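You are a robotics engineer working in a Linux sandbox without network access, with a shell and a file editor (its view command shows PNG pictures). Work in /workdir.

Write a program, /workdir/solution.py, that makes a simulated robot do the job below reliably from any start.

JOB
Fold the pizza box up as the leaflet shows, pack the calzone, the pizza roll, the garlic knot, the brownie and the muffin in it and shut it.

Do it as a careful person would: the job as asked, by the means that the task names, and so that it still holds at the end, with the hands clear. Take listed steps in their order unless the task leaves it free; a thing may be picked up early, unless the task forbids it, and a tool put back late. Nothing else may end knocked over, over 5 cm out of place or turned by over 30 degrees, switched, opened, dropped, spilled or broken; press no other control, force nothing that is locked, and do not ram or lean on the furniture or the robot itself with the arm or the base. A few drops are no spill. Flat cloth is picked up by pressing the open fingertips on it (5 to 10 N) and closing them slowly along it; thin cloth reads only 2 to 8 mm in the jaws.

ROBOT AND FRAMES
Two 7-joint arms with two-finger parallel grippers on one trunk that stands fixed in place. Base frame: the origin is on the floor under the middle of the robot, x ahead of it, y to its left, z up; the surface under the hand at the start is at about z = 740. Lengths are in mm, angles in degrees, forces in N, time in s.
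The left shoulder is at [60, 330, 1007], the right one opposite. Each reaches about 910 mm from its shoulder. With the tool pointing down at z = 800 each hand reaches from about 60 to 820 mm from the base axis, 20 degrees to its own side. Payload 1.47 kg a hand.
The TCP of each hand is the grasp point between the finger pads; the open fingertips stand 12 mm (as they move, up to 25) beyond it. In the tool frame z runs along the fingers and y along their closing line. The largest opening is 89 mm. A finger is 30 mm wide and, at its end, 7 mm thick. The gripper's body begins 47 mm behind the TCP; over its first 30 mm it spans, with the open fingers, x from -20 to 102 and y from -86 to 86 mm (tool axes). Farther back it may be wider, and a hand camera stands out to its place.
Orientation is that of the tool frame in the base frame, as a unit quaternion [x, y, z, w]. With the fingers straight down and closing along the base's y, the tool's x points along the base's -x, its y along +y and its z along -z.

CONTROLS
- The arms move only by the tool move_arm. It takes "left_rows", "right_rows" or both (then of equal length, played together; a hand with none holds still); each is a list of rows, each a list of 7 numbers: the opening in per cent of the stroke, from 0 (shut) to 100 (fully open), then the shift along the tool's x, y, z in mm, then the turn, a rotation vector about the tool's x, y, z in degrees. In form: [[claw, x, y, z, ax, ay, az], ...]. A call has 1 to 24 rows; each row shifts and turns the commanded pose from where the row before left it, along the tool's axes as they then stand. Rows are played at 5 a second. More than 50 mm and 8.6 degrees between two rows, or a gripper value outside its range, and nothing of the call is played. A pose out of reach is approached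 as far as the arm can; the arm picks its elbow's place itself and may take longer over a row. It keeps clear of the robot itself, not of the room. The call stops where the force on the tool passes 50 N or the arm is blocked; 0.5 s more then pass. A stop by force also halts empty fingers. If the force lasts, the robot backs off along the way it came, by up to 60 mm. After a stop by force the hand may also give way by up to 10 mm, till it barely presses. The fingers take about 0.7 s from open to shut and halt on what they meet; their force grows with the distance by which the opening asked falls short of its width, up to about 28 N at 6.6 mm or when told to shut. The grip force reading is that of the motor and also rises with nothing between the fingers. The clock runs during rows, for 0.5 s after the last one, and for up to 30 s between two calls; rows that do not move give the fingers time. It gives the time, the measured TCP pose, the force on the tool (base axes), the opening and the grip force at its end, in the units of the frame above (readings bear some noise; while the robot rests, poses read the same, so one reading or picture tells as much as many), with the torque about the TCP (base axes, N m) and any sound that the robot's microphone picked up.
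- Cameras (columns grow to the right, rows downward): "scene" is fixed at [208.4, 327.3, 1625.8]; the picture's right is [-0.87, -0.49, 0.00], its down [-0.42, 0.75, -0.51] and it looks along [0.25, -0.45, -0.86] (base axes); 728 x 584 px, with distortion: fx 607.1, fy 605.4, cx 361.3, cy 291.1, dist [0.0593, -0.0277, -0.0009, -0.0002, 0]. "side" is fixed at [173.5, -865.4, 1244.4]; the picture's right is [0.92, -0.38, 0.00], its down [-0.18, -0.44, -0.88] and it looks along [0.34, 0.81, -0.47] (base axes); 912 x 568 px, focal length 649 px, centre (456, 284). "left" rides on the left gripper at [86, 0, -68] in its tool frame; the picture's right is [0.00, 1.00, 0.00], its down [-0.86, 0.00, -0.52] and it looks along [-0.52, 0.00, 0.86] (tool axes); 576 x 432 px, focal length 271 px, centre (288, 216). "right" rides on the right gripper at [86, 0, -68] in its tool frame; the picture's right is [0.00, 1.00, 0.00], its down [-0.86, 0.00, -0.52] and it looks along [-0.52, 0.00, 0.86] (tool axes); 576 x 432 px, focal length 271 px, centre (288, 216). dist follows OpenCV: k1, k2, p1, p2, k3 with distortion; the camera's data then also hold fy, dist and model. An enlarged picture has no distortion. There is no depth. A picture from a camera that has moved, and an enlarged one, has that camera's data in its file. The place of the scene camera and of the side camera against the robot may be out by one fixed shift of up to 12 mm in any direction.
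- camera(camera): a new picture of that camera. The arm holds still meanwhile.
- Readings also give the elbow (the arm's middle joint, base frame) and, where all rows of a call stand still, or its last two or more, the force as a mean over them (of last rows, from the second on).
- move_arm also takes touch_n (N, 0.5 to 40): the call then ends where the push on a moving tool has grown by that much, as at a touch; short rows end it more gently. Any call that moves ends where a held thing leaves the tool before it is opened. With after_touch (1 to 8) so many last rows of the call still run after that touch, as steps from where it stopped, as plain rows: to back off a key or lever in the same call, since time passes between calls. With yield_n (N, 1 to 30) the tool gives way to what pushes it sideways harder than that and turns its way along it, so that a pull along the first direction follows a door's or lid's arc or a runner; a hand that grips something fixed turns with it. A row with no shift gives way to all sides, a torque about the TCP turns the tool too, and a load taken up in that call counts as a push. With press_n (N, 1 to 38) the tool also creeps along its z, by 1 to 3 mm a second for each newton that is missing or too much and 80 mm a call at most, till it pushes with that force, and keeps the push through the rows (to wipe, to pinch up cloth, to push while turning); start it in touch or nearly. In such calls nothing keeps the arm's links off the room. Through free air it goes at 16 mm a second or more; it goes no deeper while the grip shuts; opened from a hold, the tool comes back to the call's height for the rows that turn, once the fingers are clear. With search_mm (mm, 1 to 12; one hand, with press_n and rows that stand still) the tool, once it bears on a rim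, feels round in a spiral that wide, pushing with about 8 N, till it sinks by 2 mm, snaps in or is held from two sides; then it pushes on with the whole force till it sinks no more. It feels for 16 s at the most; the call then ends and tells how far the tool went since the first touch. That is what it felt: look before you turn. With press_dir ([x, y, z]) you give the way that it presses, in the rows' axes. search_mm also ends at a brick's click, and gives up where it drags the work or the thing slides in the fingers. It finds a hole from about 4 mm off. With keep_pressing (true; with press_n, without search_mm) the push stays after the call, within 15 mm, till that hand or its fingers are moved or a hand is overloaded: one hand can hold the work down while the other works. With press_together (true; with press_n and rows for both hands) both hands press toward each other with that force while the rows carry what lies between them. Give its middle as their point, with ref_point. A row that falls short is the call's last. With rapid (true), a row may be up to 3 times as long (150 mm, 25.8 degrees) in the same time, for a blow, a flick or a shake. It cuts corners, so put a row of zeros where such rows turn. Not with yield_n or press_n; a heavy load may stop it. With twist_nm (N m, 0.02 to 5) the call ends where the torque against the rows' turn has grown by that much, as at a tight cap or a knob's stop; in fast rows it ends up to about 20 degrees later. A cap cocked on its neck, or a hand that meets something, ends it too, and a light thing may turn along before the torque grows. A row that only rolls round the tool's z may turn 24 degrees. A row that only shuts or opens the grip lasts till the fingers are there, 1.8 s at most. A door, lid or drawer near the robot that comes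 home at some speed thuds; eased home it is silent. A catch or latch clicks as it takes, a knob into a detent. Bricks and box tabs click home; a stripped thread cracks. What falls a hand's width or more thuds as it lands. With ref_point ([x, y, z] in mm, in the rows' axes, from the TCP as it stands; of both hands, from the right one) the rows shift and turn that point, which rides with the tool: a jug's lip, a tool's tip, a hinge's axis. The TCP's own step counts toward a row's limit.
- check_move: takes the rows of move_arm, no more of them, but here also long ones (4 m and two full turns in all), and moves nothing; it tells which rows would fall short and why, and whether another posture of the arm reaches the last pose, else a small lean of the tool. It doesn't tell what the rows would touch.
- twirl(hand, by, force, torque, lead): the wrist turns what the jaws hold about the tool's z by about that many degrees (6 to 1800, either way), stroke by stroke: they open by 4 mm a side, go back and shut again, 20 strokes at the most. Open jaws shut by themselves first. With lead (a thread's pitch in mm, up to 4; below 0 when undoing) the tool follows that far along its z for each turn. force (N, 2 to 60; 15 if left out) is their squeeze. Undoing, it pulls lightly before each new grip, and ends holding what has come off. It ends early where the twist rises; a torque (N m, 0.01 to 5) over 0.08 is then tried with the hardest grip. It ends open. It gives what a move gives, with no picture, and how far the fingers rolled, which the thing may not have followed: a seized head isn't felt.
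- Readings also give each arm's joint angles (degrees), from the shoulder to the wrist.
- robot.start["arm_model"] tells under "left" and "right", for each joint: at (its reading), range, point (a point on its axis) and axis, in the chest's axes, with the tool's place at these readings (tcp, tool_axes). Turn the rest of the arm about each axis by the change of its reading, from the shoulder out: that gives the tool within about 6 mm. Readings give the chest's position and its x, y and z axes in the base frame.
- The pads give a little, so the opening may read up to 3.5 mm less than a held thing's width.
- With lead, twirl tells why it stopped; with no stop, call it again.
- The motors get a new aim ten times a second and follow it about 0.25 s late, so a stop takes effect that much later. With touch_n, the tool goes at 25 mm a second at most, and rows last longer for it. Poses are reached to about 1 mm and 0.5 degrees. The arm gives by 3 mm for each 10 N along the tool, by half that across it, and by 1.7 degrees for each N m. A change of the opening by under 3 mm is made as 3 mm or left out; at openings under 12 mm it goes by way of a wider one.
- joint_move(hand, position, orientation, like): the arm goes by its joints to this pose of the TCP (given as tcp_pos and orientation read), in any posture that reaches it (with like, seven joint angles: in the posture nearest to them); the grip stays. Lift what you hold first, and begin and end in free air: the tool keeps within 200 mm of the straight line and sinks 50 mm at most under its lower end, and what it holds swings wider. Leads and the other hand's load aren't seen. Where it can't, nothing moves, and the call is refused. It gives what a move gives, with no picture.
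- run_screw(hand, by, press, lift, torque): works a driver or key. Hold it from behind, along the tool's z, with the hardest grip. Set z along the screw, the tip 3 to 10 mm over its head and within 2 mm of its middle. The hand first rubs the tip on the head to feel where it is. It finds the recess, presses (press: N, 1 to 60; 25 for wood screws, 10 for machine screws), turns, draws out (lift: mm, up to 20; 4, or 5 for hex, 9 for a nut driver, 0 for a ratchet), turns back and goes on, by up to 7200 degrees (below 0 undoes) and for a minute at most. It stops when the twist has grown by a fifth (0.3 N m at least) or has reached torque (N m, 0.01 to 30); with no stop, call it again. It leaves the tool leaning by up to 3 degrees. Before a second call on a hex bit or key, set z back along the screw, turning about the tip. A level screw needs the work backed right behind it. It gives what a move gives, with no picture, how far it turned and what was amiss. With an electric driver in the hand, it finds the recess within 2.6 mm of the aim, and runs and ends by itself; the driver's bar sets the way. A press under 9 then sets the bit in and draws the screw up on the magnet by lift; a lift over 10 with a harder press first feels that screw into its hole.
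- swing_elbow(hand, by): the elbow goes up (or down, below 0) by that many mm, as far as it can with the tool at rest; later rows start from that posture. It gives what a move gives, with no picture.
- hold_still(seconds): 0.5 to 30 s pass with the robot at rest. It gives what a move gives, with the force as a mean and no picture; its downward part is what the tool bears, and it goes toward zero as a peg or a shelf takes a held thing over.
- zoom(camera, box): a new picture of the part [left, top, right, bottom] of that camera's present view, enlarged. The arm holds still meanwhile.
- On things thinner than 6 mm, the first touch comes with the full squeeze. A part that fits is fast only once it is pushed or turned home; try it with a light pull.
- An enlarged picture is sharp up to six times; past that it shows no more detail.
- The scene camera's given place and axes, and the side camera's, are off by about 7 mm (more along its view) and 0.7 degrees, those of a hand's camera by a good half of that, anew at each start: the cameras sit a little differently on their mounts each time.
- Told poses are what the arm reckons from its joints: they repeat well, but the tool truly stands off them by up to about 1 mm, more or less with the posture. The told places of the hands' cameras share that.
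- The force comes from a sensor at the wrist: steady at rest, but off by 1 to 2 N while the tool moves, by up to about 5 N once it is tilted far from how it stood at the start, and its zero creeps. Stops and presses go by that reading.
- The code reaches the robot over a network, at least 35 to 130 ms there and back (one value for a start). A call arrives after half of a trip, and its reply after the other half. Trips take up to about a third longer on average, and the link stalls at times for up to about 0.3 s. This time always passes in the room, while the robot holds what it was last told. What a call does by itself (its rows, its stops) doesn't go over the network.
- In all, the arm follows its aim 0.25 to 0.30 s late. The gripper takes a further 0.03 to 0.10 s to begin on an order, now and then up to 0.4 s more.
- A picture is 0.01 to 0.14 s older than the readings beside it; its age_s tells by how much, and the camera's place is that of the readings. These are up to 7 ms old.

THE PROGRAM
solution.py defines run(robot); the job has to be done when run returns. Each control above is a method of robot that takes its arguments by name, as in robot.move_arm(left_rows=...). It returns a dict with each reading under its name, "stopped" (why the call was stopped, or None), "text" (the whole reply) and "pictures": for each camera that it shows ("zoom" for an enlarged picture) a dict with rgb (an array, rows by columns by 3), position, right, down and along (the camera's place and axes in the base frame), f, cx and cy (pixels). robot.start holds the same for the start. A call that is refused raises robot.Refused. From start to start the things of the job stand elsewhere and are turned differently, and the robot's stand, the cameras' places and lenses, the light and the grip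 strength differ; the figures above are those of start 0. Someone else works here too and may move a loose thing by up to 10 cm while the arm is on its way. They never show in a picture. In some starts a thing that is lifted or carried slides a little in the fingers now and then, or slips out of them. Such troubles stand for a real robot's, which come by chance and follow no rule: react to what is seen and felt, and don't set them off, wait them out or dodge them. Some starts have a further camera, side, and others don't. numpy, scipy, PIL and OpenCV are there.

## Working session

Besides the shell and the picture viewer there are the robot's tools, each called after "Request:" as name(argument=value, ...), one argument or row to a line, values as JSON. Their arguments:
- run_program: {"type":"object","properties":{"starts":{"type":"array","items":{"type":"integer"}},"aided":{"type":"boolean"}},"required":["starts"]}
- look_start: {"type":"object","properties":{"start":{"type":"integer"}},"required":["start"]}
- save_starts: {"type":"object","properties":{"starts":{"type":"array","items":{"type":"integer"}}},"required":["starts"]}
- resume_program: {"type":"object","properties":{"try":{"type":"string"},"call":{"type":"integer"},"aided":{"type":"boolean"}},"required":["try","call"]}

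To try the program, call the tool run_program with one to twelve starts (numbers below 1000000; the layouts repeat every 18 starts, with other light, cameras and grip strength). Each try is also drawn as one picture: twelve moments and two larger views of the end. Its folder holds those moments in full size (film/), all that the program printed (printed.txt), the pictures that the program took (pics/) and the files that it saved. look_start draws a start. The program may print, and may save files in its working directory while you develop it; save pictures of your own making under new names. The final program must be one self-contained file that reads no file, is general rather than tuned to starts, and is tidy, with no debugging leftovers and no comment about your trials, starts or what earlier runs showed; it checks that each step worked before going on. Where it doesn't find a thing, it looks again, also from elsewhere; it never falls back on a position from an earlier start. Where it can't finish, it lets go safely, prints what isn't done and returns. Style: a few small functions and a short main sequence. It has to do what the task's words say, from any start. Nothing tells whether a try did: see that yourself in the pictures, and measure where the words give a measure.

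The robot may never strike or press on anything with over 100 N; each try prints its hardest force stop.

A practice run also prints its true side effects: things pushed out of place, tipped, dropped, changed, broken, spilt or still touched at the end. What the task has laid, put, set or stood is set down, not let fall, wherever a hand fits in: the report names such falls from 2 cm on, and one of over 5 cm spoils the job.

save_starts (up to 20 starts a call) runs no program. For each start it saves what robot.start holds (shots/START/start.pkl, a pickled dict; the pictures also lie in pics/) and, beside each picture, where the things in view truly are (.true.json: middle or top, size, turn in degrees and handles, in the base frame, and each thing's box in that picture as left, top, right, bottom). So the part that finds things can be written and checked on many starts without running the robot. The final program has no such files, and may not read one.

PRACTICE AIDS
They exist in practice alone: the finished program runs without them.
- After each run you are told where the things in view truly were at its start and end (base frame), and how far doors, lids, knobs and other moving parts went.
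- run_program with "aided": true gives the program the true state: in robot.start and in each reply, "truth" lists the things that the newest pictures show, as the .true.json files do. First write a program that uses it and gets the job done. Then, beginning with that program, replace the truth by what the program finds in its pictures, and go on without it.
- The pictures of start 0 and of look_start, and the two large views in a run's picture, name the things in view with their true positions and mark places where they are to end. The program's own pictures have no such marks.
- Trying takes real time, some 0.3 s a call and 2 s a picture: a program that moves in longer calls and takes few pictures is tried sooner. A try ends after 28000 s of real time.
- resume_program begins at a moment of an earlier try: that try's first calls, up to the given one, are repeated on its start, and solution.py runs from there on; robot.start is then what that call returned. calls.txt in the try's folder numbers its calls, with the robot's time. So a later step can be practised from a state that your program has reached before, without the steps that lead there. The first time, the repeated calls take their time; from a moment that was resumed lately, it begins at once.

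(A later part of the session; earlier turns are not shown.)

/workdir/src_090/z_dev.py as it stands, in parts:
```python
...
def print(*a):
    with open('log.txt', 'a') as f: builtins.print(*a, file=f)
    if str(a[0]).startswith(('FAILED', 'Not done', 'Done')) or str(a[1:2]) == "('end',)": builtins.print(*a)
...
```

```bash
cd /workdir; cat src/a_rig.py; cat src/z_dev.py; cat mk.py; cat final.py
```

```text
"""Folds a pizza box from its flat blank, packs five pieces of food and shuts the lid."""
import re
from collections import namedtuple
from contextlib import suppress
from functools import cached_property

import cv2
import numpy as np
from scipy import ndimage, optimize
from scipy.spatial.transform import Rotation

X, Y, Z = np.eye(3)
DOWN = np.diag([-1.0, 1.0, -1.0])
HANDS = ("left", "right")
SHOULDER = {"left": np.array([60.0, 330.0]), "right": np.array([60.0, -330.0])}
MID_YAW = {"left": 130, "right": -120}
MM_PER_CLAW = 0.887
TABLE = 740.0
OUT_OF_REACH = "out of reach"


class Failed(Exception):
    """A step could not be done."""


# ---------------------------------------------------------------- arms

def rot(axis, degrees):
    return Rotation.from_rotvec(np.asarray(axis, float) * degrees, degrees=True).as_matrix()


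def cos_sin(degrees):
    return np.cos(np.radians(degrees)), np.sin(np.radians(degrees))


def join(angles):
    """Tool axes from [swing about x, swing about y, yaw], all zero when pointing down."""
    return rot([angles[0], angles[1], 0], 1) @ rot(Z, angles[2]) @ DOWN


def split(axes, near_yaw):
    """The inverse of join, with the yaw nearest to near_yaw."""
    normal = np.cross(-Z, axes[:, 2])
    size = np.linalg.norm(normal)
    swing = normal / max(size, 1e-12) * np.degrees(np.arctan2(size, -axes[2, 2]))
    flat = rot(swing, -1) @ axes @ DOWN
    yaw = np.degrees(np.arctan2(flat[1, 0], flat[0, 0]))
    return np.r_[swing[:2], (yaw - near_yaw + 180) % 360 - 180 + near_yaw]


def tip_pose(point, axes, claw, finger=0):
    """Pose that puts the fingertips' middle (finger 0) or one pad's end (finger +-1, along tool y) at point."""
    beyond = np.interp(claw, [0, 12, 25, 50, 75, 100], [24.4, 25.1, 25.0, 23.5, 19.5, 12.2])
    return np.asarray(point) - axes @ [0, finger * claw * MM_PER_CLAW / 2, beyond], axes, claw


class Arms:
    """Moves the hands through poses (position, axes, claw) given in the base frame."""

    def __init__(self, robot):
        self.robot = robot
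        self.now, self.clicks = dict(robot.start), 0
        self.aim = {h: (*self.pose(h), min(100.0, self.width(h) / MM_PER_CLAW)) for h in HANDS}

    def call(self, name, **arguments):
        reply = getattr(self.robot, name)(**arguments)
        self.now.update(reply)
        self.clicks += bool(re.search("heard:.*click", reply["text"]))
        return reply

    def pose(self, hand):
        axes = Rotation.from_quat(self.now[hand + "_orientation"]).as_matrix()
        return np.array(self.now[hand + "_tcp_pos"], float), axes

    def force(self, hand):
        return np.array(self.now[hand + "_ft_force"], float)

    def width(self, hand):
        return self.now[hand + "_gripper_width"]

    def sync(self, hand):
        self.aim[hand] = (*self.pose(hand), self.aim[hand][2])

    def row_ends(self, ways, step, turn):
        """Cuts the ways into rows, the same number for each hand."""
        ends = {h: [self.aim[h]] for h in ways}
        for goals in zip(*ways.values()):
            legs, count = {}, 1
            for hand, (position, axes, claw) in zip(ways, goals):
                here = ends[hand][-1]
                first, last = split(here[1], MID_YAW[hand]), split(axes, MID_YAW[hand])
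                if abs(last[2] - first[2]) > 335:
                    last = split(axes, first[2])
                legs[hand] = np.r_[here[0], first, here[2]], np.r_[position, last, claw]
                change = np.abs(legs[hand][1] - legs[hand][0])
                rows = max(np.linalg.norm(change[:3]) / step, (np.hypot(*change[3:5]) + change[5]) / turn)
                count = max(count, int(np.ceil(rows - 1e-6)))
            for hand, (first, last) in legs.items():
                ends[hand] += [(s[:3], join(s[3:6]), s[6]) for s in np.linspace(first, last, count + 1)[1:]]
        return ends

    def move(self, ways, step=30, turn=8, **options):
        """Plays one way (a list of poses) per hand; returns why it was stopped, or None."""
        ends = self.row_ends(ways, step, turn)
        for begin in range(0, min(map(len, ends.values())) - 1, 24):
            parts = {h: poses[begin:begin + 25] for h, poses in ends.items()}
            rows = {h + "_rows": [row(a, b) for a, b in zip(p, p[1:])] for h, p in parts.items()}
            reply = self.call("move_arm", **rows, **options)
            self.aim.update({h: poses[-1] for h, poses in parts.items()})
            stopped = reply["stopped"] or OUT_OF_REACH * (OUT_OF_REACH in reply["text"])
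            if stopped:
                at = begin + int((re.findall(r"row (\d+)", stopped) or [1])[0])
                self.aim = {h: (*self.pose(h), (ends[h][at] if h in ends else self.aim[h])[2]) for h in HANDS}
                if "left the tool" not in stopped:
                    return stopped
                return self.move({h: poses[max(1, at - 1):] for h, poses in ends.items()}, step, turn, **options)
        return None

    def work(self, hand, *poses, step=12):
        """A move in touch with the work."""
        stopped = self.move({hand: poses}, step)
        if stopped:
            raise Failed(f"the {hand} hand was stopped: {stopped}")

    def travel(self, hand, *poses, step=40):
        """A move through free air that is checked for having arrived."""
        for way in (poses, poses[-2:], poses[-1:]):
            stopped = self.move({hand: way}, step)
            if stopped not in (None, OUT_OF_REACH):
                raise Failed(f"the {hand} hand was stopped: {stopped}")
            (position, axes), goal = self.pose(hand), poses[-1]
            turn_left = np.degrees(Rotation.from_matrix(axes.T @ goal[1]).magnitude())
            if np.linalg.norm(position - goal[0]) < 3.5 and turn_left < 1.5:
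                return
            print('SHORT', hand, position - goal[0], turn_left, self.now[hand + '_joint angles'])  # DEV
            self.sync(hand)
        raise Failed(f"the {hand} hand does not reach {np.round(goal[0])}")

    def pinch(self, hand, what, *poses, step=12, within=(1.5, 7)):
        """A move with the hand shut that is checked by the opening for holding card at its end."""
        self.work(hand, *poses, step=step)
        if not within[0] < self.width(hand) < within[1]:
            raise Failed(f"the {hand} hand has no hold of {what}")

    def shifted(self, hand, by=(0, 0, 0), claw=None):
        position, axes, now = self.aim[hand]
        return position + by, axes, now if claw is None else claw

    def touch(self, hand, by, newtons=2):
        """Moves by at most that much and tells whether something was touched."""
        return bool(self.move({hand: [self.shifted(hand, by)]}, step=4, touch_n=newtons))

    def swing_elbow(self, hand, height):
        """Lowers the elbow to that height, out of the other arm's way."""
        over = self.now[hand + "_elbow"][2] - height
        print('   elbow', self.now[hand + "_elbow"])  # DEV
        if over > 20:
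            self.call("swing_elbow", hand=hand, by=-over)
            print('   elbow', self.now[hand + "_elbow"], self.now[hand + '_joint angles'])  # DEV

    def jump(self, hand, position, axes):
        """Goes there by the joints, the left elbow up and the right one out, so that the arms clear each other."""
        reach = np.asarray(position)[:2] - SHOULDER[hand]
        azimuth, yaw = np.degrees(np.arctan2(reach[1], reach[0])), split(axes, MID_YAW[hand])[2]
        if hand == "left":
            like = [-azimuth, 0, 0, 110, 0, 70, yaw - azimuth - 180]
        else:
            like = [azimuth - 66, 59, 74, 118, -67, 63, azimuth - yaw - 137]
        try:
            self.call("joint_move", hand=hand, position=[float(x) for x in position],
                      orientation=Rotation.from_matrix(axes).as_quat().tolist(),
                      like=np.clip(like, -170, 170).tolist())
            self.sync(hand)
        except self.robot.Refused:
            print('   jump refused', hand, position)  # DEV
            self.travel(hand, (np.array(position, float), axes, self.aim[hand][2]))


def row(start, end):
    turn = Rotation.from_matrix(start[1].T @ end[1]).as_rotvec(degrees=True)
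    return [float(x) for x in (end[2], *start[1].T @ (end[0] - start[0]), *turn)]


# DEV harness
import json
np.set_printoptions(precision=1, suppress=True, linewidth=200)
CAMS = {}
import builtins
def print(*a):
    with open('log.txt', 'a') as f: builtins.print(*a, file=f)
    if str(a[0]).startswith(('FAILED', 'Not done', 'Done')) or str(a[1:2]) == "('end',)": builtins.print(*a)
def truth(r, name):
    for t in r.get('truth', []):
        if t['name'] == name: return t
def snap(arms, cam, P, mm=300, tag=''):
    if cam in HANDS: r = arms.robot.zoom(camera=cam, box=[0, 0, 576, 432]); return tell(r, tag)
    if cam not in CAMS: CAMS[cam] = arms.robot.start['pictures'].get(cam) or arms.robot.camera(camera=cam)['pictures'][cam]
    p = CAMS[cam]; H, W = p['rgb'].shape[:2]; d = np.asarray(P, float) - p['position']; z = d @ np.array(p['along'])
    c = np.array([p['cx'] + p['f'] * (d @ np.array(p['right'])) / z, p['cy'] + p['f'] * (d @ np.array(p['down'])) / z])
    w = min(mm * p['f'] / np.linalg.norm(d) / 2, W / 2); h = w * H / W
    c = np.clip(c, [w, h], [W - w, H - h])
    r = arms.robot.zoom(camera=cam, box=[int(c[0] - w), int(c[1] - h), int(c[0] + w), int(c[1] + h)])
    return tell(r, tag)
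def tell(r, tag):
    b = truth(r, 'pizza box')
    sh = lambda n: ''.join(x[0] for x in n[10:].split()) if ' ' in n[10:] else n[10:]
    print('   ', tag, b and (b['centre'], b['yaw'], b['tilt']), ' '.join('%s=%.0f' % (sh(t['name']), t['now']) for t in r.get('truth', []) if 'now' in t and abs(t['now']) > 1.5))
    B = Box(b['centre'], b['yaw'] % 360 - 180) if b else FOR_FAR_WING
    l = next((t for t in r.get('truth', []) if t['name'][10:] == 'lid'), None)
    if l and b:
        c = B.local(l['centre']); a = np.radians(l['now'])
        print('        bw~%.0f lid %.0f' % (np.degrees(np.arctan2(c[2] - 1.5, -(c[1] + 94)) - np.arctan2(89 * np.sin(a), 43 + 89 * np.cos(a))), l['now']))
    LIDLOG and print('       ', ' '.join('%s%s' % (sh(t['name']), np.round(B.local(t['centre'])).astype(int)) for t in r.get('truth', []) if t['name'][10:] in ('lid', 'lid flap', 'back wall', 'left lid wing', 'right lid wing')))
    return r
LIDLOG = False
STEP = ['']
ELBOW = ()
VIEW = ['side', (0, 0, 20), 400]
def log(arms, tag, edge=None, pic=False, hand=None, box=None):
    h = hand or edge.hand; box = box or edge.box; o = OTHER[h]
    print(tag, 'p', box.local(arms.pose(h)[0]), 'e', box.axes.T @ (arms.pose(h)[0] - arms.aim[h][0]), 'F', box.axes.T @ arms.force(h), 'w', arms.width(h), 'O', box.axes.T @ arms.force(o), *(ELBOW and ('Rel', arms.now['right_elbow'])))
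    if pic and (PICS is True or PICS and STEP[0] in PICS): snap(arms, VIEW[0], box.at(*VIEW[1]), VIEW[2])
def note(eye, tag, pose, share, mount=''):
    b = truth(eye.arms.now, 'pizza box')
    print('   ', tag, pose, 'share %.2f' % share, mount, b and ('err', pose - np.r_[b['centre'][:2], b['yaw'] % 360 - 180]))
def note_foods(eye, seen, foods, view, middle, span, level):
    out = []
    for f in foods:
        t = truth(eye.arms.now, f.name); s = seen.get(f.name)
        if s: out.append('%s %.2f %s%s' % (f.name[-4:], SCORES[f.name], np.round(s.place - t['centre'][:2]) if t else ('at', s.place), ' %d' % ((s.yaw - t['yaw'] + 45) % 90 - 45) if t and f.shape is not ROUND else ''))
        elif t: out.append(f.name[-4:] + ' --')
    print('    foods', eye.arms.robot.n, ' | '.join(out))
    keep('foods', eye, view, foods=[f.name for f in foods], middle=middle, span=span, level=level)
def keep(tag, eye, view, **more):
    import pickle
    pickle.dump(dict(picture=view.picture, mount=eye.mount, grey=eye.grey, box=np.r_[eye.box.centre[:2], eye.box.yaw], truth=eye.arms.now.get('truth', []), **more), open('%s_%03d.pkl' % (tag, eye.arms.robot.n), 'wb'))
class Count:
    def __init__(s, robot, n): s.r = robot; s.n = n; s.start = robot.start; s.Refused = robot.Refused
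    def __getattr__(s, k):
        f = getattr(s.r, k)
        def g(**kw):
            s.n += 1; r = f(**kw)
            if r.get('stopped') and 'touch_n' not in kw: print('STOPPED', r['stopped'])
            t = r.get('text', '')
            for l in t.split('\n'):
                if 'out of reach' in l: print('REACH', l[:11], l[l.find('can:') + 4:][:130])
            for w in ('click', 'thud', 'crack', 'tear'):
                if w in t: print('SOUND', [l for l in t.split('\n') if w in l]); break
            return r
        return g
def mark(arms, eye, name):
    st = {'n': arms.robot.n, 't': arms.now['clock'], 'aim': {h: [np.round(a[0], 3).tolist(), np.round(a[1], 6).tolist(), a[2]] for h, a in arms.aim.items()},
          'mount': list(map(float, eye.mount)), 'grey': list(map(float, eye.grey)), 'box': eye.box and [*map(float, eye.box.centre[:2]), float(eye.box.yaw)]}
    open('state_%s.json' % name, 'w').write(json.dumps(st))
    print('==', name, 'call', arms.robot.n, 't', arms.now['clock'])
def run(robot):
    STATE = STATES and min(STATES, key=lambda s: abs(s.get('t', 0) - robot.start['clock']) * ('t' in s) + sum(np.linalg.norm(np.subtract(s['aim'][h][0], robot.start[h + '_tcp_pos'])) for h in HANDS))
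    if STATE: print('state', STATE['n'], STATE['box'])
    arms = Arms(Count(robot, STATE['n'] if STATE else 0)); eye = Eye(arms)
    if STATE:
        arms.aim = {h: (np.array(a[0]), Rotation.from_matrix(a[1]).as_matrix(), a[2]) for h, a in STATE['aim'].items()}
        eye.mount, eye.grey, eye.box = np.array(STATE['mount']), np.array(STATE['grey']), STATE['box'] and Box(STATE['box'], STATE['box'][2])
    for name in STEPS:
        mark(arms, eye, name); STEP[0] = name
        try: globals()[name](arms, eye)
        except Failed as e: print('FAILED', name, e); return
        except Exception:
            import traceback; print('FAILED', name, traceback.format_exc()[-700:]); return
        finally: tell(arms.robot.camera(camera='side' if 'side' in robot.start['pictures'] else 'scene'), 'after')
    mark(arms, eye, 'end')
#!/usr/bin/env python3
"""mk.py step1,step2 [run-number state-name] [--nopics]: builds a dev solution.py"""
import sys,glob,json
a=[x for x in sys.argv[1:] if not x.startswith('--')]
ALL='find_blank raise_far_wall draw_home raise_near_wall fold_ears raise_front_wall lock_front_wall raise_back_wall fold_far_wing fold_near_wing fold_flap pack tuck_flap guide_wings press_lid'.split()
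steps=a[0].split(','); st=None
if '..' in a[0]:
    p,q=a[0].split('..'); steps=ALL[ALL.index(p) if p else 0:ALL.index(q)+1 if q else None]
if len(a)>1:
    st=[]; name=a[2] if len(a)>2 else steps[0]
    for one in a[1].split(','):
        for d in sorted(glob.glob('runs/%03d_*%s'%(int(one.split(':')[0]),'start'+one.split(':')[1] if ':' in one else ''))):
            f=glob.glob(d+'/**/state_%s.json'%name,recursive=True)
            if f: st.append(json.load(open(f[0]))); print('resume',d[5:],st[-1]['n'])
s=''.join(open(f).read() for f in sorted(glob.glob('src/[a-z]_*.py')) if 'main' not in f)
open('solution.py','w').write(s+'STEPS=%r\nSTATES=%r\nPICS=%r\n'%(steps,st,next((x[7:].split(',') for x in sys.argv if x.startswith('--pics=')),'--nopics' not in sys.argv)))
#!/usr/bin/env python3
"""builds the final solution.py"""
import glob
s=''.join(open(f).read() for f in sorted(glob.glob('src/[a-g]_*.py')))
s=''.join(l for l in s.splitlines(True) if not l.rstrip().endswith('# DEV'))
open('solution.py','w').write(s); open('final_build.py','w').write(s)
print(len(s.splitlines()),'lines; long:',[i+1 for i,l in enumerate(s.splitlines()) if len(l)>120])
```

```bash
cd /workdir; ls runs | tail -14; ls runs/090_start215; ls runs/090_start215/film runs/090_start215/pics | tail -50; sed -n '268,310p' runs/090_start215/calls.txt | cut -c1-260
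```

```text
088_start203
089_start193
090_start204
090_start205
090_start206
090_start207
090_start208
090_start209
090_start210
090_start211
090_start212
090_start213
090_start214
090_start215
calls.txt
film
film.png
pics
printed.txt
solution.py
005_left.json
005_left.png
009_left.json
009_left.png
012_left.json
012_left.png
019_left.json
019_left.png
046_left.json
046_left.png
097_left.json
097_left.png
117_left.json
117_left.png
174_left.json
174_left.png
214_left.json
214_left.png
217_left.json
217_left.png
220_left.json
220_left.png
235_left.json
235_left.png
238_left.json
238_left.png
240_left.json
240_left.png
256_left.json
256_left.png
259_left.json
259_left.png
261_left.json
261_left.png
276_left.json
276_left.png
279_left.json
279_left.png
282_left.json
282_left.png
295_left.json
295_left.png
299_left.json
299_left.png
301_left.json
301_left.png
315_left.json
315_left.png
317_left.json
317_left.png
268 531.6 s move_arm
269 536.5 s move_arm
270 536.6 s camera
271 538.8 s move_arm
272 538.9 s camera
273 540.9 s move_arm
274 543.9 s move_arm
275 545.2 s move_arm
276 546.4 s move_arm
277 548.3 s joint_move
278 549.7 s move_arm
279 551.1 s move_arm
280 553.0 s move_arm
281 555.2 s move_arm
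282 557.9 s move_arm
283 558.7 s move_arm
284 561.0 s move_arm
285 562.5 s swing_elbow
286 563.8 s move_arm
287 566.7 s move_arm
288 569.0 s move_arm
289 575.6 s hold_still
290 580.2 s move_arm
291 583.0 s move_arm
292 584.5 s move_arm
293 587.7 s move_arm
294 590.6 s move_arm
295 592.5 s move_arm
296 594.4 s move_arm
297 597.2 s move_arm
298 599.0 s move_arm
299 600.7 s move_arm
300 603.3 s move_arm
301 605.4 s move_arm
302 606.2 s move_arm
303 608.5 s move_arm
304 609.3 s move_arm
```

```bash
cd /workdir; cat src/b_see.py; cat src/c_fold.py
```

```text
# ---------------------------------------------------------------- seeing the box

class Box:
    """The box's frame: u points away from the robot, v to the front wall, z up from the table."""

    def __init__(self, centre, yaw, tilt=0):
        """With a tilt, the box is tipped up on its front edge."""
        self.yaw, self.axes = yaw, rot(Z, yaw) @ rot(X, -tilt)
        self.centre = np.array([*centre[:2], TABLE]) + (rot(Z, yaw) - self.axes) @ (95.5 * Y)

    def at(self, u, v, z):
        return self.centre + self.axes @ [u, v, z]

    def local(self, point):
        return self.axes.T @ (np.asarray(point) - self.centre)

    def clearance(self, place):
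        """How far the place (x, y) lies outside the walls."""
        return np.max(np.abs(self.local([*place, TABLE])[:2]) - [91, 96])


def outline(z, *segments):
    """Pairs of a point (u, v, z) and its outward normal along these edges of the far half and their mirror images."""
    half = []
    for u0, v0, u1, v1 in segments:
        length = np.hypot(u1 - u0, v1 - v0)
        normal = (v0 - v1) / length, (u1 - u0) / length, 0
        half += [(point, normal) for point in np.linspace((u0, v0, z), (u1, v1, z), int(length / 7) + 1)]
    return np.r_[half, np.multiply(half, [-1, 1, 1])]


BLANK = outline(2, (4, 183, 27, 183), (36, 186, 59, 186), (68, 183, 78, 183), (81.8, 179, 84.1, 150),
                (95, 145.5, 115, 145.5), (119, 143, 126.7, 128.5), (128, 122, 128, 96), (130, 87, 130, -87),
                (128, -96, 128, -117), (126.7, -123.3, 119, -140), (117.5, -188, 117.5, -290),
                (77, -318, 67.5, -345), (62, -348, 4, -348))
NEAR_HALF = BLANK[BLANK[:, 0, 0] < 89]
RIM = outline(45, (4, 96, 82, 96), (90.5, 86, 90.5, -80))


class View:
    """A picture from a hand's camera; mount is the camera's error of place (mm) and turn (degrees)."""

    def __init__(self, picture, mount):
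        told = np.column_stack([picture[name] for name in ("right", "down", "along")])
        self.position, self.axes = picture["position"] + told @ mount[:3], told @ rot(mount[3:], 1)
        self.picture = picture

    @cached_property
    def logs(self):
        return np.log(cv2.GaussianBlur(self.picture["rgb"].astype(np.float32), (0, 0), 1.0) + 4)

    def pixels(self, points):
        seen = (points - self.position) @ self.axes
        middle = np.array([self.picture["cx"], self.picture["cy"]]) - 0.5
        return seen[..., :2] / np.maximum(seen[..., 2:], 1) * self.picture["f"] + middle

    def sample(self, field, points):
        """The values of a picture-sized field at these points in the room; NaN outside the picture."""
        columns, rows = np.moveaxis(self.pixels(points), -1, 0)
        return ndimage.map_coordinates(field, [rows, columns], order=1, cval=np.nan)

    def tints(self, points):
        """log(red / green) and log(green / blue) at these points, which do not change with the light's strength."""
        return np.stack([self.sample(self.logs[..., i] - self.logs[..., i + 1], points) for i in (0, 1)], -1)

    def light(self, points):
        """The log of the brightness at these points over their median's."""
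        logs = self.sample(self.logs[..., 0], points)
        return np.nan_to_num(logs - np.nanmedian(logs))

    def brownness(self):
        """High on card, low on the table, NaN on the black fingers."""
        red, _, blue = cv2.GaussianBlur(self.picture["rgb"].astype(np.float32), (0, 0), 0.8).transpose(2, 0, 1)
        return np.where(red > 0.3 * np.median(red), (red - blue) / (red + blue + 10), np.nan)


def placed(pose, points):
    """Points of the box's frame in the room, for the box's pose (x, y, yaw)."""
    return points @ rot(Z, pose[2]).T + [pose[0], pose[1], TABLE]


def rough_pose(view, shape, guess, span):
    """The pose within span (mm, degrees) of the guess with most brown inside the outline and least outside."""
    field, (points, normals) = view.brownness(), shape[::2].swapaxes(0, 1)
    steps = np.arange(-span[0], span[0] + 1, 7)
    shifts = np.stack(np.meshgrid(steps, steps, [0]), -1).reshape(-1, 1, 3)
    best = []
    for yaw in guess[2] + np.arange(-span[1], span[1] + 1, 3):
        inside, outside = (view.sample(field, placed((*guess[:2], yaw), points + by * normals) + shifts)
                           for by in (-8, 8))
        scores = np.nansum(np.clip(inside - outside, -0.15, 0.15), axis=1)
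        best.append((scores.max(), *(guess[:2] + shifts[scores.argmax(), 0, :2]), yaw))
    return np.array(max(best)[1:])


def edge_points(view, shape, pose, reach):
    """The outline's points with an edge of card within reach, that edge's pixels, and the normals there per mm."""
    points, normals = shape.swapaxes(0, 1)
    offsets = np.arange(-reach - 2, reach + 2.01, 0.25)
    profiles = view.sample(view.brownness(), placed(pose, points[:, None] + offsets[:, None] * normals[:, None]))
    falls = np.nan_to_num(profiles[:, :-16] - profiles[:, 16:])
    weights = np.maximum(falls - 0.6 * falls.max(axis=1, keepdims=True), 0) + 1e-9
    offset = weights @ offsets[8:-8] / weights.sum(axis=1)
    good = (falls.max(axis=1) > 0.09) & np.isfinite(profiles).all(axis=1)
    found, aside, beyond = (view.pixels(placed(pose, points + offset[:, None] * normals + by))[good]
                            for by in (0, np.cross(Z, normals), normals))
    across = (aside - found)[:, ::-1] * [1, -1]
    return points[good], found, across / np.sum(across * (beyond - found), axis=1, keepdims=True)


def fit_pose(pictures, shape, pose, mount, calibrate):
    """Fits the outline to the pictures' edges. Gives the pose, the mount and the least share of it that was seen."""
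    def misses(values):
        return [np.sum((View(picture, mount + values[3:]).pixels(placed(values[:3], points)) - found) * across, axis=1)
                for picture, (points, found, across) in zip(pictures, edges)]

    def costs(values):
        return np.r_[reach / 5 * np.arctan(np.concatenate(misses(values)) * 5 / reach), values[3:] * stiffness]

    stiffness = np.array([0.6, 0.6, 0.25, 10, 10, 20]) if calibrate else 100
    values = np.r_[pose, np.zeros(6)]
    for reach in (16, 8, 4):
        edges = [edge_points(View(picture, mount + values[3:]), shape, values[:3], reach) for picture in pictures]
        values = optimize.least_squares(costs, values).x
    share = min(np.sum(np.abs(miss) < 1.5) for miss in misses(values)) / len(shape)
    return values[:3], mount + values[3:], share


# ---------------------------------------------------------------- folding

HOME, HOME_YAW = np.array([430.0, -155.0]), -5
SIDE = {"left": -1, "right": 1}
OTHER = {"left": "right", "right": "left"}


class Edge:
    """One hand's fingertip poses at one side of the box, by distance out from the middle, up and along."""

    def __init__(self, box, hand, out, yaw=None):
        self.box, self.hand, self.out, self.floor = box, hand, out, 0.0
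        self.yaw = -90 * SIDE[hand] if yaw is None else yaw
        self.along = np.abs(np.cross(Z, out))

    def pose(self, out, z, claw, lean=0, along=0, finger=1):
        """finger is 1 for the outer pad, -1 for the inner one, 0 for their middle; lean tips the hand outward."""
        axes = rot(np.cross(Z, self.out), lean) @ join([0, 0, self.yaw])
        point = self.box.at(*(self.out * out + self.along * along + Z * (z + self.floor)))
        return tip_pose(point, self.box.axes @ axes, claw, finger * np.sign(axes[:, 1] @ self.out))

    def push(self, arms):
        """The force with which the hand pushes inward."""
        return arms.force(self.hand) @ self.box.axes @ self.out


def rise(arms, hand, height=90):
    """Takes the hand straight up until its TCP is that high over the table."""
    arms.travel(hand, arms.shifted(hand, Z * max(0, TABLE + height - arms.aim[hand][0][2])))


def hover(arms, hand, pose, height=90):
    """Goes up, across and down to the pose."""
    level = max(TABLE + height, pose[0][2])
    up = arms.shifted(hand, Z * max(0, level - arms.aim[hand][0][2]))
    arms.travel(hand, up, (np.r_[pose[0][:2], level], *pose[1:]), pose)


def press_down(arms, hand, newtons):
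    """Presses on the card under the fingertips without dragging it."""
    away = np.r_[arms.aim[hand][0][:2] - SHOULDER[hand], 0]
    arms.work(hand, arms.shifted(hand, -newtons * (Z / 2.2 + 0.2 * away / np.linalg.norm(away))), step=4)


def brace(arms, edge, out):
    """Sets the outer finger on the table against the card's edge and the inner finger on the card."""
    hover(arms, edge.hand, edge.pose(out + 4, 10, 100, 1.5))
    arms.touch(edge.hand, -16 * Z)
    arms.work(edge.hand, arms.shifted(edge.hand, edge.box.axes @ edge.out * -4))


def pry_up(arms, edge, hinge, length, height, roll=0):
    """Lifts a flat panel's edge that high with a pad pressed against it, so that it stays a little off the table.

    With each stroke the pad rolls that many degrees further under the edge.
    """
    hand, rim, newtons = edge.hand, hinge + length, 14.5
    aim, lean = np.array([rim - newtons / 1.7, -0.5]), 5
    arms.work(hand, edge.pose(rim + 5, -0.7, 60, lean))
    arms.work(hand, edge.pose(*aim, 60, lean), step=3)
    for stroke in range(9):
        lifted = aim[1] + arms.pose(hand)[0][2] - arms.aim[hand][0][2]
        log(arms, 'arc %.1f' % lifted, edge, True)  # DEV
        outward = np.array(cos_sin(np.degrees(np.arcsin(np.clip(lifted / length, 0, 1)))))
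        if lifted > height or (stroke and edge.push(arms) < 2):
            break
        lacking = newtons - outward @ [edge.push(arms), arms.force(hand)[2]]
        aim += length / 7 * outward[::-1] * [-1, 1] - np.clip(lacking / 1.7, -3, 3) * outward
        lean = 5 + roll * stroke
        arms.work(hand, edge.pose(*aim, 60, lean), step=2 if stroke else 1)
    off_edge = [hinge, 0] + (length + 8) * outward
    arms.work(hand, edge.pose(*off_edge, 60, lean), edge.pose(rim + 6, 0.4 * length, 60, 8))
    log(arms, 'pried', edge, True)  # DEV


def find_floor(arms, edge, out):
    """Feels for the table with the outer fingertip."""
    edge.floor = 0.0
    hover(arms, edge.hand, edge.pose(out, 8, 60, 5))
    if not arms.touch(edge.hand, -14 * Z):
        raise Failed("the table was not felt")
    edge.floor = arms.aim[edge.hand][0][2] - edge.pose(out, 0, 60, 5)[0][2]


def fold_side(arms, edge):
    """Folds a raised side wall well past upright and holds it there until the crease has set."""
    way = [(136, 2.5, 60), (124, 3.5, 60), (117, 12, 60), (108, 19, 55), (98, 24, 45), (89, 26, 35),
           (72, 25, 35), (59, 19, 35)]
    if arms.move({edge.hand: [edge.pose(*p, 10) for p in way]}, step=6, touch_n=24):
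        log(arms, 'jam', edge, True)  # DEV
        arms.work(edge.hand, arms.shifted(edge.hand, 20 * Z + 15 * edge.box.axes @ edge.out, 60))
        return False
    log(arms, 'over', edge, True)  # DEV
    folded = edge.push(arms) > 2.5
    if folded:
        arms.call("hold_still", seconds=6)
    arms.work(edge.hand, edge.pose(75, 26, 35, 10), edge.pose(105, 26, 35, 5))
    return folded


def grip_side(arms, edge):
    """Takes hold of a standing side wall that is already between the fingers or below them."""
    arms.work(edge.hand, edge.pose(91, 7, 35, finger=0), step=20)
    arms.pinch(edge.hand, "the side wall", edge.pose(89, 7, 0, finger=0))


def find_blank(arms, eye):
    """Parks the right hand and surveys the table with the left one."""
    arms.jump("right", [330, -450, 1000], join([0, 0, -90]))
    eye.survey()


def raise_far_wall(arms, eye):
    """The left hand blocks the blank while the right one pries the far wall up, folds it and takes hold of it."""
    hover(arms, "left", eye.stand(eye.box.at(-90, 20, 290), 90 + eye.box.yaw), 100)
    arms.jump("right", eye.box.at(120, -90, 160), join([0, 0, -90]))
    for _ in range(6):
        box = eye.box
        stop, edge = Edge(box, "left", -X), Edge(box, "right", X)
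        find_floor(arms, edge, 137)
        eye.find_box(BLANK, -90, 20)
        if np.linalg.norm(eye.box.at(130, 0, 0) - box.at(130, 0, 0)) > 4:
            continue
        brace(arms, stop, 130)
        press_down(arms, "left", 14)
        pry_up(arms, edge, 89, 41, 24, 2.5)
        if fold_side(arms, edge):
            return grip_side(arms, edge)
        eye.find_box(NEAR_HALF, -90, 20)
    raise Failed("the far wall did not come up")


def draw_home(arms, eye):
    """Slides the blank by its far wall to where both hands reach all of it."""
    home = Box(HOME, HOME_YAW)
    nearer = min(home, eye.box, key=lambda box: box.centre[0])
    hover(arms, "left", eye.stand(nearer.at(-90, 20, 290), 90 + nearer.yaw), 100)
    for _ in range(3):
        position, axes, claw = arms.aim["right"]
        arms.work("right", (home.at(*eye.box.local(position)), home.axes @ eye.box.axes.T @ axes, claw), step=15)
        eye.box = home
        eye.find_box(NEAR_HALF, -90, 20)
        if np.linalg.norm(eye.box.centre - home.centre) < 8:
            return
    raise Failed("the blank did not follow the hand")


def raise_near_wall(arms, eye):
    """The right hand blocks the blank while the left one pries the near wall up and folds it."""
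    for _ in range(6):
        stop, edge = Edge(eye.box, "right", X), Edge(eye.box, "left", -X)
        find_floor(arms, edge, 137)
        arms.work("right", stop.pose(94, 10, 100, 1.5))
        arms.touch("right", -16 * Z)
        arms.work("right", arms.shifted("right", eye.box.axes @ stop.out * -3.5))
        press_down(arms, "right", 14)
        pry_up(arms, edge, 89, 41, 26, 4)
        arms.work("right", stop.pose(94, 10, 100, 1.5), stop.pose(91, 10, 35, finger=0))
        grip_side(arms, stop)
        if fold_side(arms, edge):
            return
        eye.find_box(NEAR_HALF, -90, 20)
    raise Failed("the near wall did not come up")


def fold_ear(arms, edge, end):
    """Sweeps an ear round with the inner finger and squeezes it toward its wall."""
    def inner(out, along, claw, z=11):
        return edge.pose(out, z, claw, along=end * (along + 15), finger=-1)
    hover(arms, edge.hand, inner(122, 118, 14))
    arms.work(edge.hand, inner(80, 112, 14), inner(63, 99, 14), inner(62, 99, 58), inner(62, 70, 55),
              inner(66, 58, 45), inner(74, 56, 22))
    log(arms, 'ear', edge, True)  # DEV
    arms.work(edge.hand, inner(66, 58, 45), inner(60, 70, 55), inner(60, 102, 55))
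    rise(arms, edge.hand)
    log(arms, 'eared', edge, True)  # DEV


def hold_base(arms, box, hand, v, newtons):
    """Presses the base down with the open fingertips, leaning away from the other hand."""
    axes = box.axes @ rot(X, 15 * SIDE[hand]) @ join([0, 0, 90 if hand == "left" else -270])
    hover(arms, hand, tip_pose(box.at(0, v, 15), axes, 100))
    if not arms.touch(hand, -16 * Z):
        raise Failed("the base was not felt")
    press_down(arms, hand, newtons)
    log(arms, 'hold', hand=hand, box=box)  # DEV


def step_aside(arms, box, hand):
    """Takes the hand up and to its own end of the box."""
    rise(arms, hand, 110)
    arms.travel(hand, (box.at(0, -190 * SIDE[hand], 130), *arms.aim[hand][1:]))


def ears_left(eye, end):
    """The sides at which an ear of that end of the box still sticks out over the table."""
    view = eye.look_from(eye.box.at(0, 70, 290), 90 + eye.box.yaw)
    print('   ears', np.round(view.tints(np.array([eye.box.at(u, 120 * end, 28) for u in (94, -94)])) - eye.grey, 2).tolist())  # DEV
    return [out for out in (X, -X) if eye.sees_brown(view, [eye.box.at(94 * out[0], 120 * end, 28)])[0]]


def fold_ears(arms, eye):
    """At each end of the box one hand folds both ears in while the other holds the base down."""
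    arms.work("right", arms.shifted("right", claw=35))
    for hand, end, hold, newtons in (("right", -1, 55, 8), ("left", 1, -45, 14)):
        sides = [X, -X]
        for _ in range(3):
            step_aside(arms, eye.box, hand)
            hold_base(arms, eye.box, OTHER[hand], hold, newtons)
            for out in sides:
                fold_ear(arms, Edge(eye.box, hand, out), end)
            if hand == "right":
                step_aside(arms, eye.box, hand)
            sides = ears_left(eye, end)
            if not sides:
                break
        else:
            raise Failed("an ear stays out")


def on_inner_wall(edge, front, top, inner, claw=0):
    """The grip on the inner wall when the three creases of the front stand at these angles."""
    point = np.array([94, 1.5])
    for length, angle in ((43, front), (7, front + top), (7, front + top + inner)):
        point = point + length * np.array(cos_sin(angle))
    return edge.pose(*point, claw, 90 - angle, finger=0)


def between(edge, inner, outer):
    """The pose with the ends of the two pads at these (out, z) points."""
    span = np.subtract(outer, inner)
    lean = np.degrees(np.arctan2(-span[1], span[0]))
    return edge.pose(*inner, np.hypot(*span) / MM_PER_CLAW, lean, 52, finger=-1)


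def raise_front_wall(arms, eye):
    """Gets a finger under the front panel, stands it up and starts the creases at its top."""
    VIEW[0] = 'left'  # DEV
    edge = Edge(eye.box, "left", Y, 180)
    find_floor(arms, edge, 192)
    press_down(arms, "right", 17)
    held = arms.pose("right")[0]
    pry_up(arms, edge, 94, 89, 42)
    edge.box = eye.box = Box(eye.box.centre + arms.pose("right")[0] - held, eye.box.yaw)
    arms.work("left", edge.pose(190, 0.5, 100, 6), edge.pose(178, 1, 100, 6))
    log(arms, 'under', edge, True)  # DEV
    way = [(177, 7, 95, 9), (171, 18, 85, 15), (163, 29, 65, 25), (152, 32, 50, 35), (143, 36, 35, 42),
           (136, 39, 30, 45)]
    arms.work("left", *[edge.pose(*p) for p in way], step=5)
    log(arms, 'up', edge, True)  # DEV
    arms.pinch("left", "the inner wall", on_inner_wall(edge, 44, 1, 0), within=(1.5, 4.5))
    log(arms, 'grip', edge, True)  # DEV
    arms.work("left", on_inner_wall(edge, 28, 24, 6), on_inner_wall(edge, 6, 40, 12))
    log(arms, 'low', edge, True)  # DEV
    offset = np.array([0, 3.0, -8])
    for top, inner in ((42, 16), (35, 25), (27, 45), (22, 65), (20, 80), (18, 97)):
        position, axes, claw = on_inner_wall(edge, 0, top, inner)
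        arms.work("left", (position + edge.box.axes @ offset, axes, claw), step=4)
        offset += np.clip((arms.force("left") @ edge.box.axes - [0, -3, 17]) / 2.5, -5, 5) * [0, 1, 1]
        log(arms, 'turn %s' % offset, edge, inner > 90)  # DEV
    arms.call("hold_still", seconds=5)
    arms.work("left", on_inner_wall(edge, 15, 20, 70), on_inner_wall(edge, 45, 15, 52),
              on_inner_wall(edge, 40, 15, 52, 35))
    log(arms, 'free', edge, True)  # DEV


def roll_inner_wall(arms, edge):
    """Backs the front wall with one finger while the other rolls the inner wall down, and pinches the two."""
    VIEW[0] = 'left'  # DEV
    hover(arms, "left", between(edge, (156, 28), (168, 19)), 115)
    way = [((132, 36), (142, 24)), ((112, 52), (124, 28)), ((90, 64), (110, 31)), ((80, 66), (106, 31)),
           ((76, 57), (106, 30))]
    arms.work("left", *[between(edge, *p) for p in way], step=8)
    log(arms, 'roll', edge, True)  # DEV
    for p in (((77, 46), (107, 28)), ((76, 36), (106, 26)), ((78, 27), (105, 22)), ((82, 20), (104, 17))):
        position, axes, claw = between(edge, *p)
        lag = np.clip(arms.aim["left"][0] - arms.pose("left")[0], -10, 10)
        arms.work("left", (position + lag, axes, claw), step=6)
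        log(arms, 'roll', edge, True)  # DEV
    arms.work("left", edge.pose(94, 13, 22, 5, 52, 0), edge.pose(94, 13, 0, 5, 52, 0))
    log(arms, 'pinch', edge, True)  # DEV
    arms.work("left", edge.pose(91, 1, 0, 0, 52, 0), edge.pose(91, 7, 0, 0, 52, 0), step=3)
    log(arms, 'down', edge, True)  # DEV
    return arms.width("left") > 7


def seat_tabs(arms, box):
    """Presses on the wall top with the right hand while the left one eases its pinch."""
    def tips(u, v, z, back=5, near=0):
        return tip_pose(box.at(u, v, z), box.axes @ rot(X, back) @ rot(Y, -near) @ join([0, 0, -90]), 0)
    hover(arms, "right", tip_pose(box.at(0, -120, 80), box.axes @ join([5, 0, -270]), 0))
    arms.travel("right", tips(0, -120, 80), tips(-60, -60, 75), tips(-62, 88, 62, 25, 8))
    clicks = arms.clicks
    heights = iter(np.arange(45, 25, -1.5))
    for claw in (13.5, 0) * 5:
        while arms.force("right")[2] < 23 and (z := next(heights, None)):
            arms.move({"right": [tips(-62, 88, z, 25, 8)]}, 4)
            log(arms, 'seat', hand="right", box=box, pic=False)  # DEV
        arms.move({"left": [arms.shifted("left", claw=claw)] * 3})
        log(arms, 'ease', hand="right", box=box, pic=True)  # DEV
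        if arms.clicks > clicks:
            break
    arms.move({"left": [arms.shifted("left", claw=30)]})
    log(arms, 'open', hand="right", box=box, pic=True)  # DEV
    arms.travel("right", tips(-62, 88, 62, 25, 8), tips(-60, -60, 75), tips(0, -170, 100))


def lock_front_wall(arms, eye):
    """Rolls the inner wall over the ears until its tabs are heard to click into the base."""
    clicks = arms.clicks
    for _ in range(3):
        if roll_inner_wall(arms, Edge(eye.box, "left", Y, 180)):
            seat_tabs(arms, eye.box)
        if arms.clicks > clicks:
            return
        arms.work("left", arms.shifted("left", claw=70))
        rise(arms, "left", 130)
        hold_base(arms, eye.box, "right", -45, 14)
    raise Failed("the tabs did not click into their slots")
```

```bash
cd /workdir; cat > probe.py <<'EOF'
import numpy as np
def run(robot):
    for cam in ('scene', 'side', 'left', 'right'):
        try: r = robot.camera(camera=cam)
        except Exception as e: continue
        if cam in ('scene','side'):
            for t in r.get('truth', []):
                if 'pizza box' in t['name']: print(cam, t['name'], t.get('centre'), t.get('yaw'), t.get('now'))
    print({k: r[k] for k in r if 'gripper' in k or 'tcp' in k or 'force' in k})
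EOF
cp probe.py solution.py
```

```text
(no output)
```

Request:
resume_program(
  try="090_start215",
  call=276,
  aided=true,
)

```text
start 215: the program ran to its end; ended at 547 s after 4 calls; force stops 0; side effects: pizza box front is still touched; pizza box inner is still touched; picture: runs/091_start215/film.png
truly, at the start (base frame, mm): pizza box middle [379.0, -92.0, 741.0], turned -178.0 degrees; calzone middle [333.0, 203.0, 764.0], turned -88.0 degrees; pizza box inside top [379.0, -94.0, 743.0], turned -178.0 degrees; pizza roll middle [435.0, 209.0, 763.0], turned -88.0 degrees; garlic knot middle [536.0, 212.0, 763.0], turned -88.0 degrees; brownie middle [385.0, 136.0, 763.0], turned -88.0 degrees; muffin middle [487.0, 139.0, 766.0], turned -88.0 degrees; bread board middle [436.0, 173.0, 746.0], turned -88.0 degrees; pizza box front wall middle [374.0, 24.0, 741.0], turned to -0.0 degrees (shut 90.0, open 0.0); pizza box left side middle [490.0, -87.0, 741.0], turned to 0.0 degrees (shut 90.0, open 0.0); pizza box wall top middle [373.0, 49.0, 741.0], turned to 0.0 degrees (shut 90.0, open 0.0); pizza box right side middle [269.0, -96.0, 741.0], turned to 0.0 degrees (shut 90.0, open 0.0); pizza box left front ear middle [485.0, 30.0, 741.0], turned to -0.0 degrees (shut 90.0, open 0.0); pizza box inner wall middle [372.0, 73.0, 741.0], turned to 0.0 degrees (shut 90.0, open 0.0); pizza box right front ear middle [264.0, 21.0, 741.0], turned to -0.0 degrees (shut 90.0, open 0.0); pizza box back wall middle [384.0, -208.0, 741.0], turned to -0.0 degrees (shut 90.0, open 0.0)
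truly, at the end (base frame, mm): pizza box middle [415.0, -75.0, 742.0], turned 177.0 degrees; calzone middle [415.0, -75.0, 755.0], turned 176.0 degrees; pizza box inside top [415.0, -77.0, 743.0], turned 177.0 degrees; pizza roll middle [374.0, -124.0, 754.0], turned -105.0 degrees; garlic knot middle [453.0, -126.0, 755.0], turned -107.0 degrees; brownie middle [377.0, -30.0, 754.0], turned -93.0 degrees; muffin middle [456.0, -34.0, 757.0], turned -104.0 degrees; pizza box inner wall middle [420.0, 12.0, 765.0], turned to 103.5 degrees (shut 90.0, open 0.0); pizza box front wall middle [420.0, 19.0, 763.0], turned to 89.8 degrees (shut 90.0, open 0.0); pizza box wall top middle [420.0, 15.0, 785.0], turned to 76.9 degrees (shut 90.0, open 0.0); pizza box right front ear middle [357.0, 19.0, 764.0], turned to 89.6 degrees (shut 90.0, open 0.0); pizza box left front ear middle [482.0, 12.0, 764.0], turned to 89.6 degrees (shut 90.0, open 0.0); pizza box right side middle [326.0, -71.0, 763.0], turned to 88.6 degrees (shut 90.0, open 0.0); pizza box left side middle [505.0, -80.0, 763.0], turned to 88.6 degrees (shut 90.0, open 0.0); pizza box lid flap middle [401.0, -359.0, 866.0], turned to 65.9 degrees (shut 90.0, open 0.0); pizza box left lid wing middle [497.0, -285.0, 816.0], turned to 60.2 degrees (shut 90.0, open 0.0)
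truly, parts that move: pizza box front wall turns from 90 (shut) to 0 (open) degrees: -0 at the start, -0.3 to 90.7 on the way, 89.8 at the end; pizza box left side turns from 90 (shut) to 0 (open) degrees: 0 at the start, 0 to 136.7 on the way, 88.6 at the end; pizza box wall top turns from 90 (shut) to 0 (open) degrees: 0 at the start, 0 to 81 on the way, 76.9 at the end; pizza box right side turns from 90 (shut) to 0 (open) degrees: 0 at the start, 0 to 135.9 on the way, 88.6 at the end; pizza box left front ear turns from 90 (shut) to 0 (open) degrees: -0 at the start, -4.8 to 158.5 on the way, 89.6 at the end; pizza box inner wall turns from 90 (shut) to 0 (open) degrees: 0 at the start, -4.7 to 126.1 on the way, 103.5 at the end; pizza box right front ear turns from 90 (shut) to 0 (open) degrees: -0 at the start, -2 to 160.7 on the way, 89.6 at the end; pizza box back wall turns from 90 (shut) to 0 (open) degrees: -0 at the start, -0.1 to 19.2 on the way, 19.1 at the end
scene pizza box [415.0, -75.0, 742.0] 177.0 None
scene pizza box inside None 177.0 None
scene pizza box inner wall [420.0, 12.0, 765.0] None 103.5
scene pizza box front wall [420.0, 19.0, 763.0] None 89.7
scene pizza box wall top [420.0, 15.0, 785.0] None 76.9
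scene pizza box right front ear [357.0, 19.0, 764.0] None 89.6
scene pizza box left front ear [482.0, 12.0, 764.0] None 89.6
scene pizza box right side [326.0, -71.0, 763.0] None 88.6
scene pizza box left side [504.0, -80.0, 763.0] None 88.6
scene pizza box lid flap [401.0, -359.0, 866.0] None 65.9
scene pizza box left lid wing [497.0, -285.0, 816.0] None 60.2
side pizza box [415.0, -75.0, 742.0] 177.0 None
side pizza box inside None 177.0 None
side pizza box inner wall [420.0, 12.0, 765.0] None 103.5
side pizza box front wall [420.0, 19.0, 763.0] None 89.7
side pizza box wall top [420.0, 15.0, 785.0] None 76.9
side pizza box right front ear [357.0, 19.0, 764.0] None 89.6
side pizza box left front ear [482.0, 12.0, 764.0] None 89.6
side pizza box right side [326.0, -71.0, 763.0] None 88.6
side pizza box left side [504.0, -80.0, 763.0] None 88.6
side pizza box lid flap [401.0, -359.0, 866.0] None 65.9
side pizza box left lid wing [497.0, -285.0, 816.0] None 60.2
{}
```

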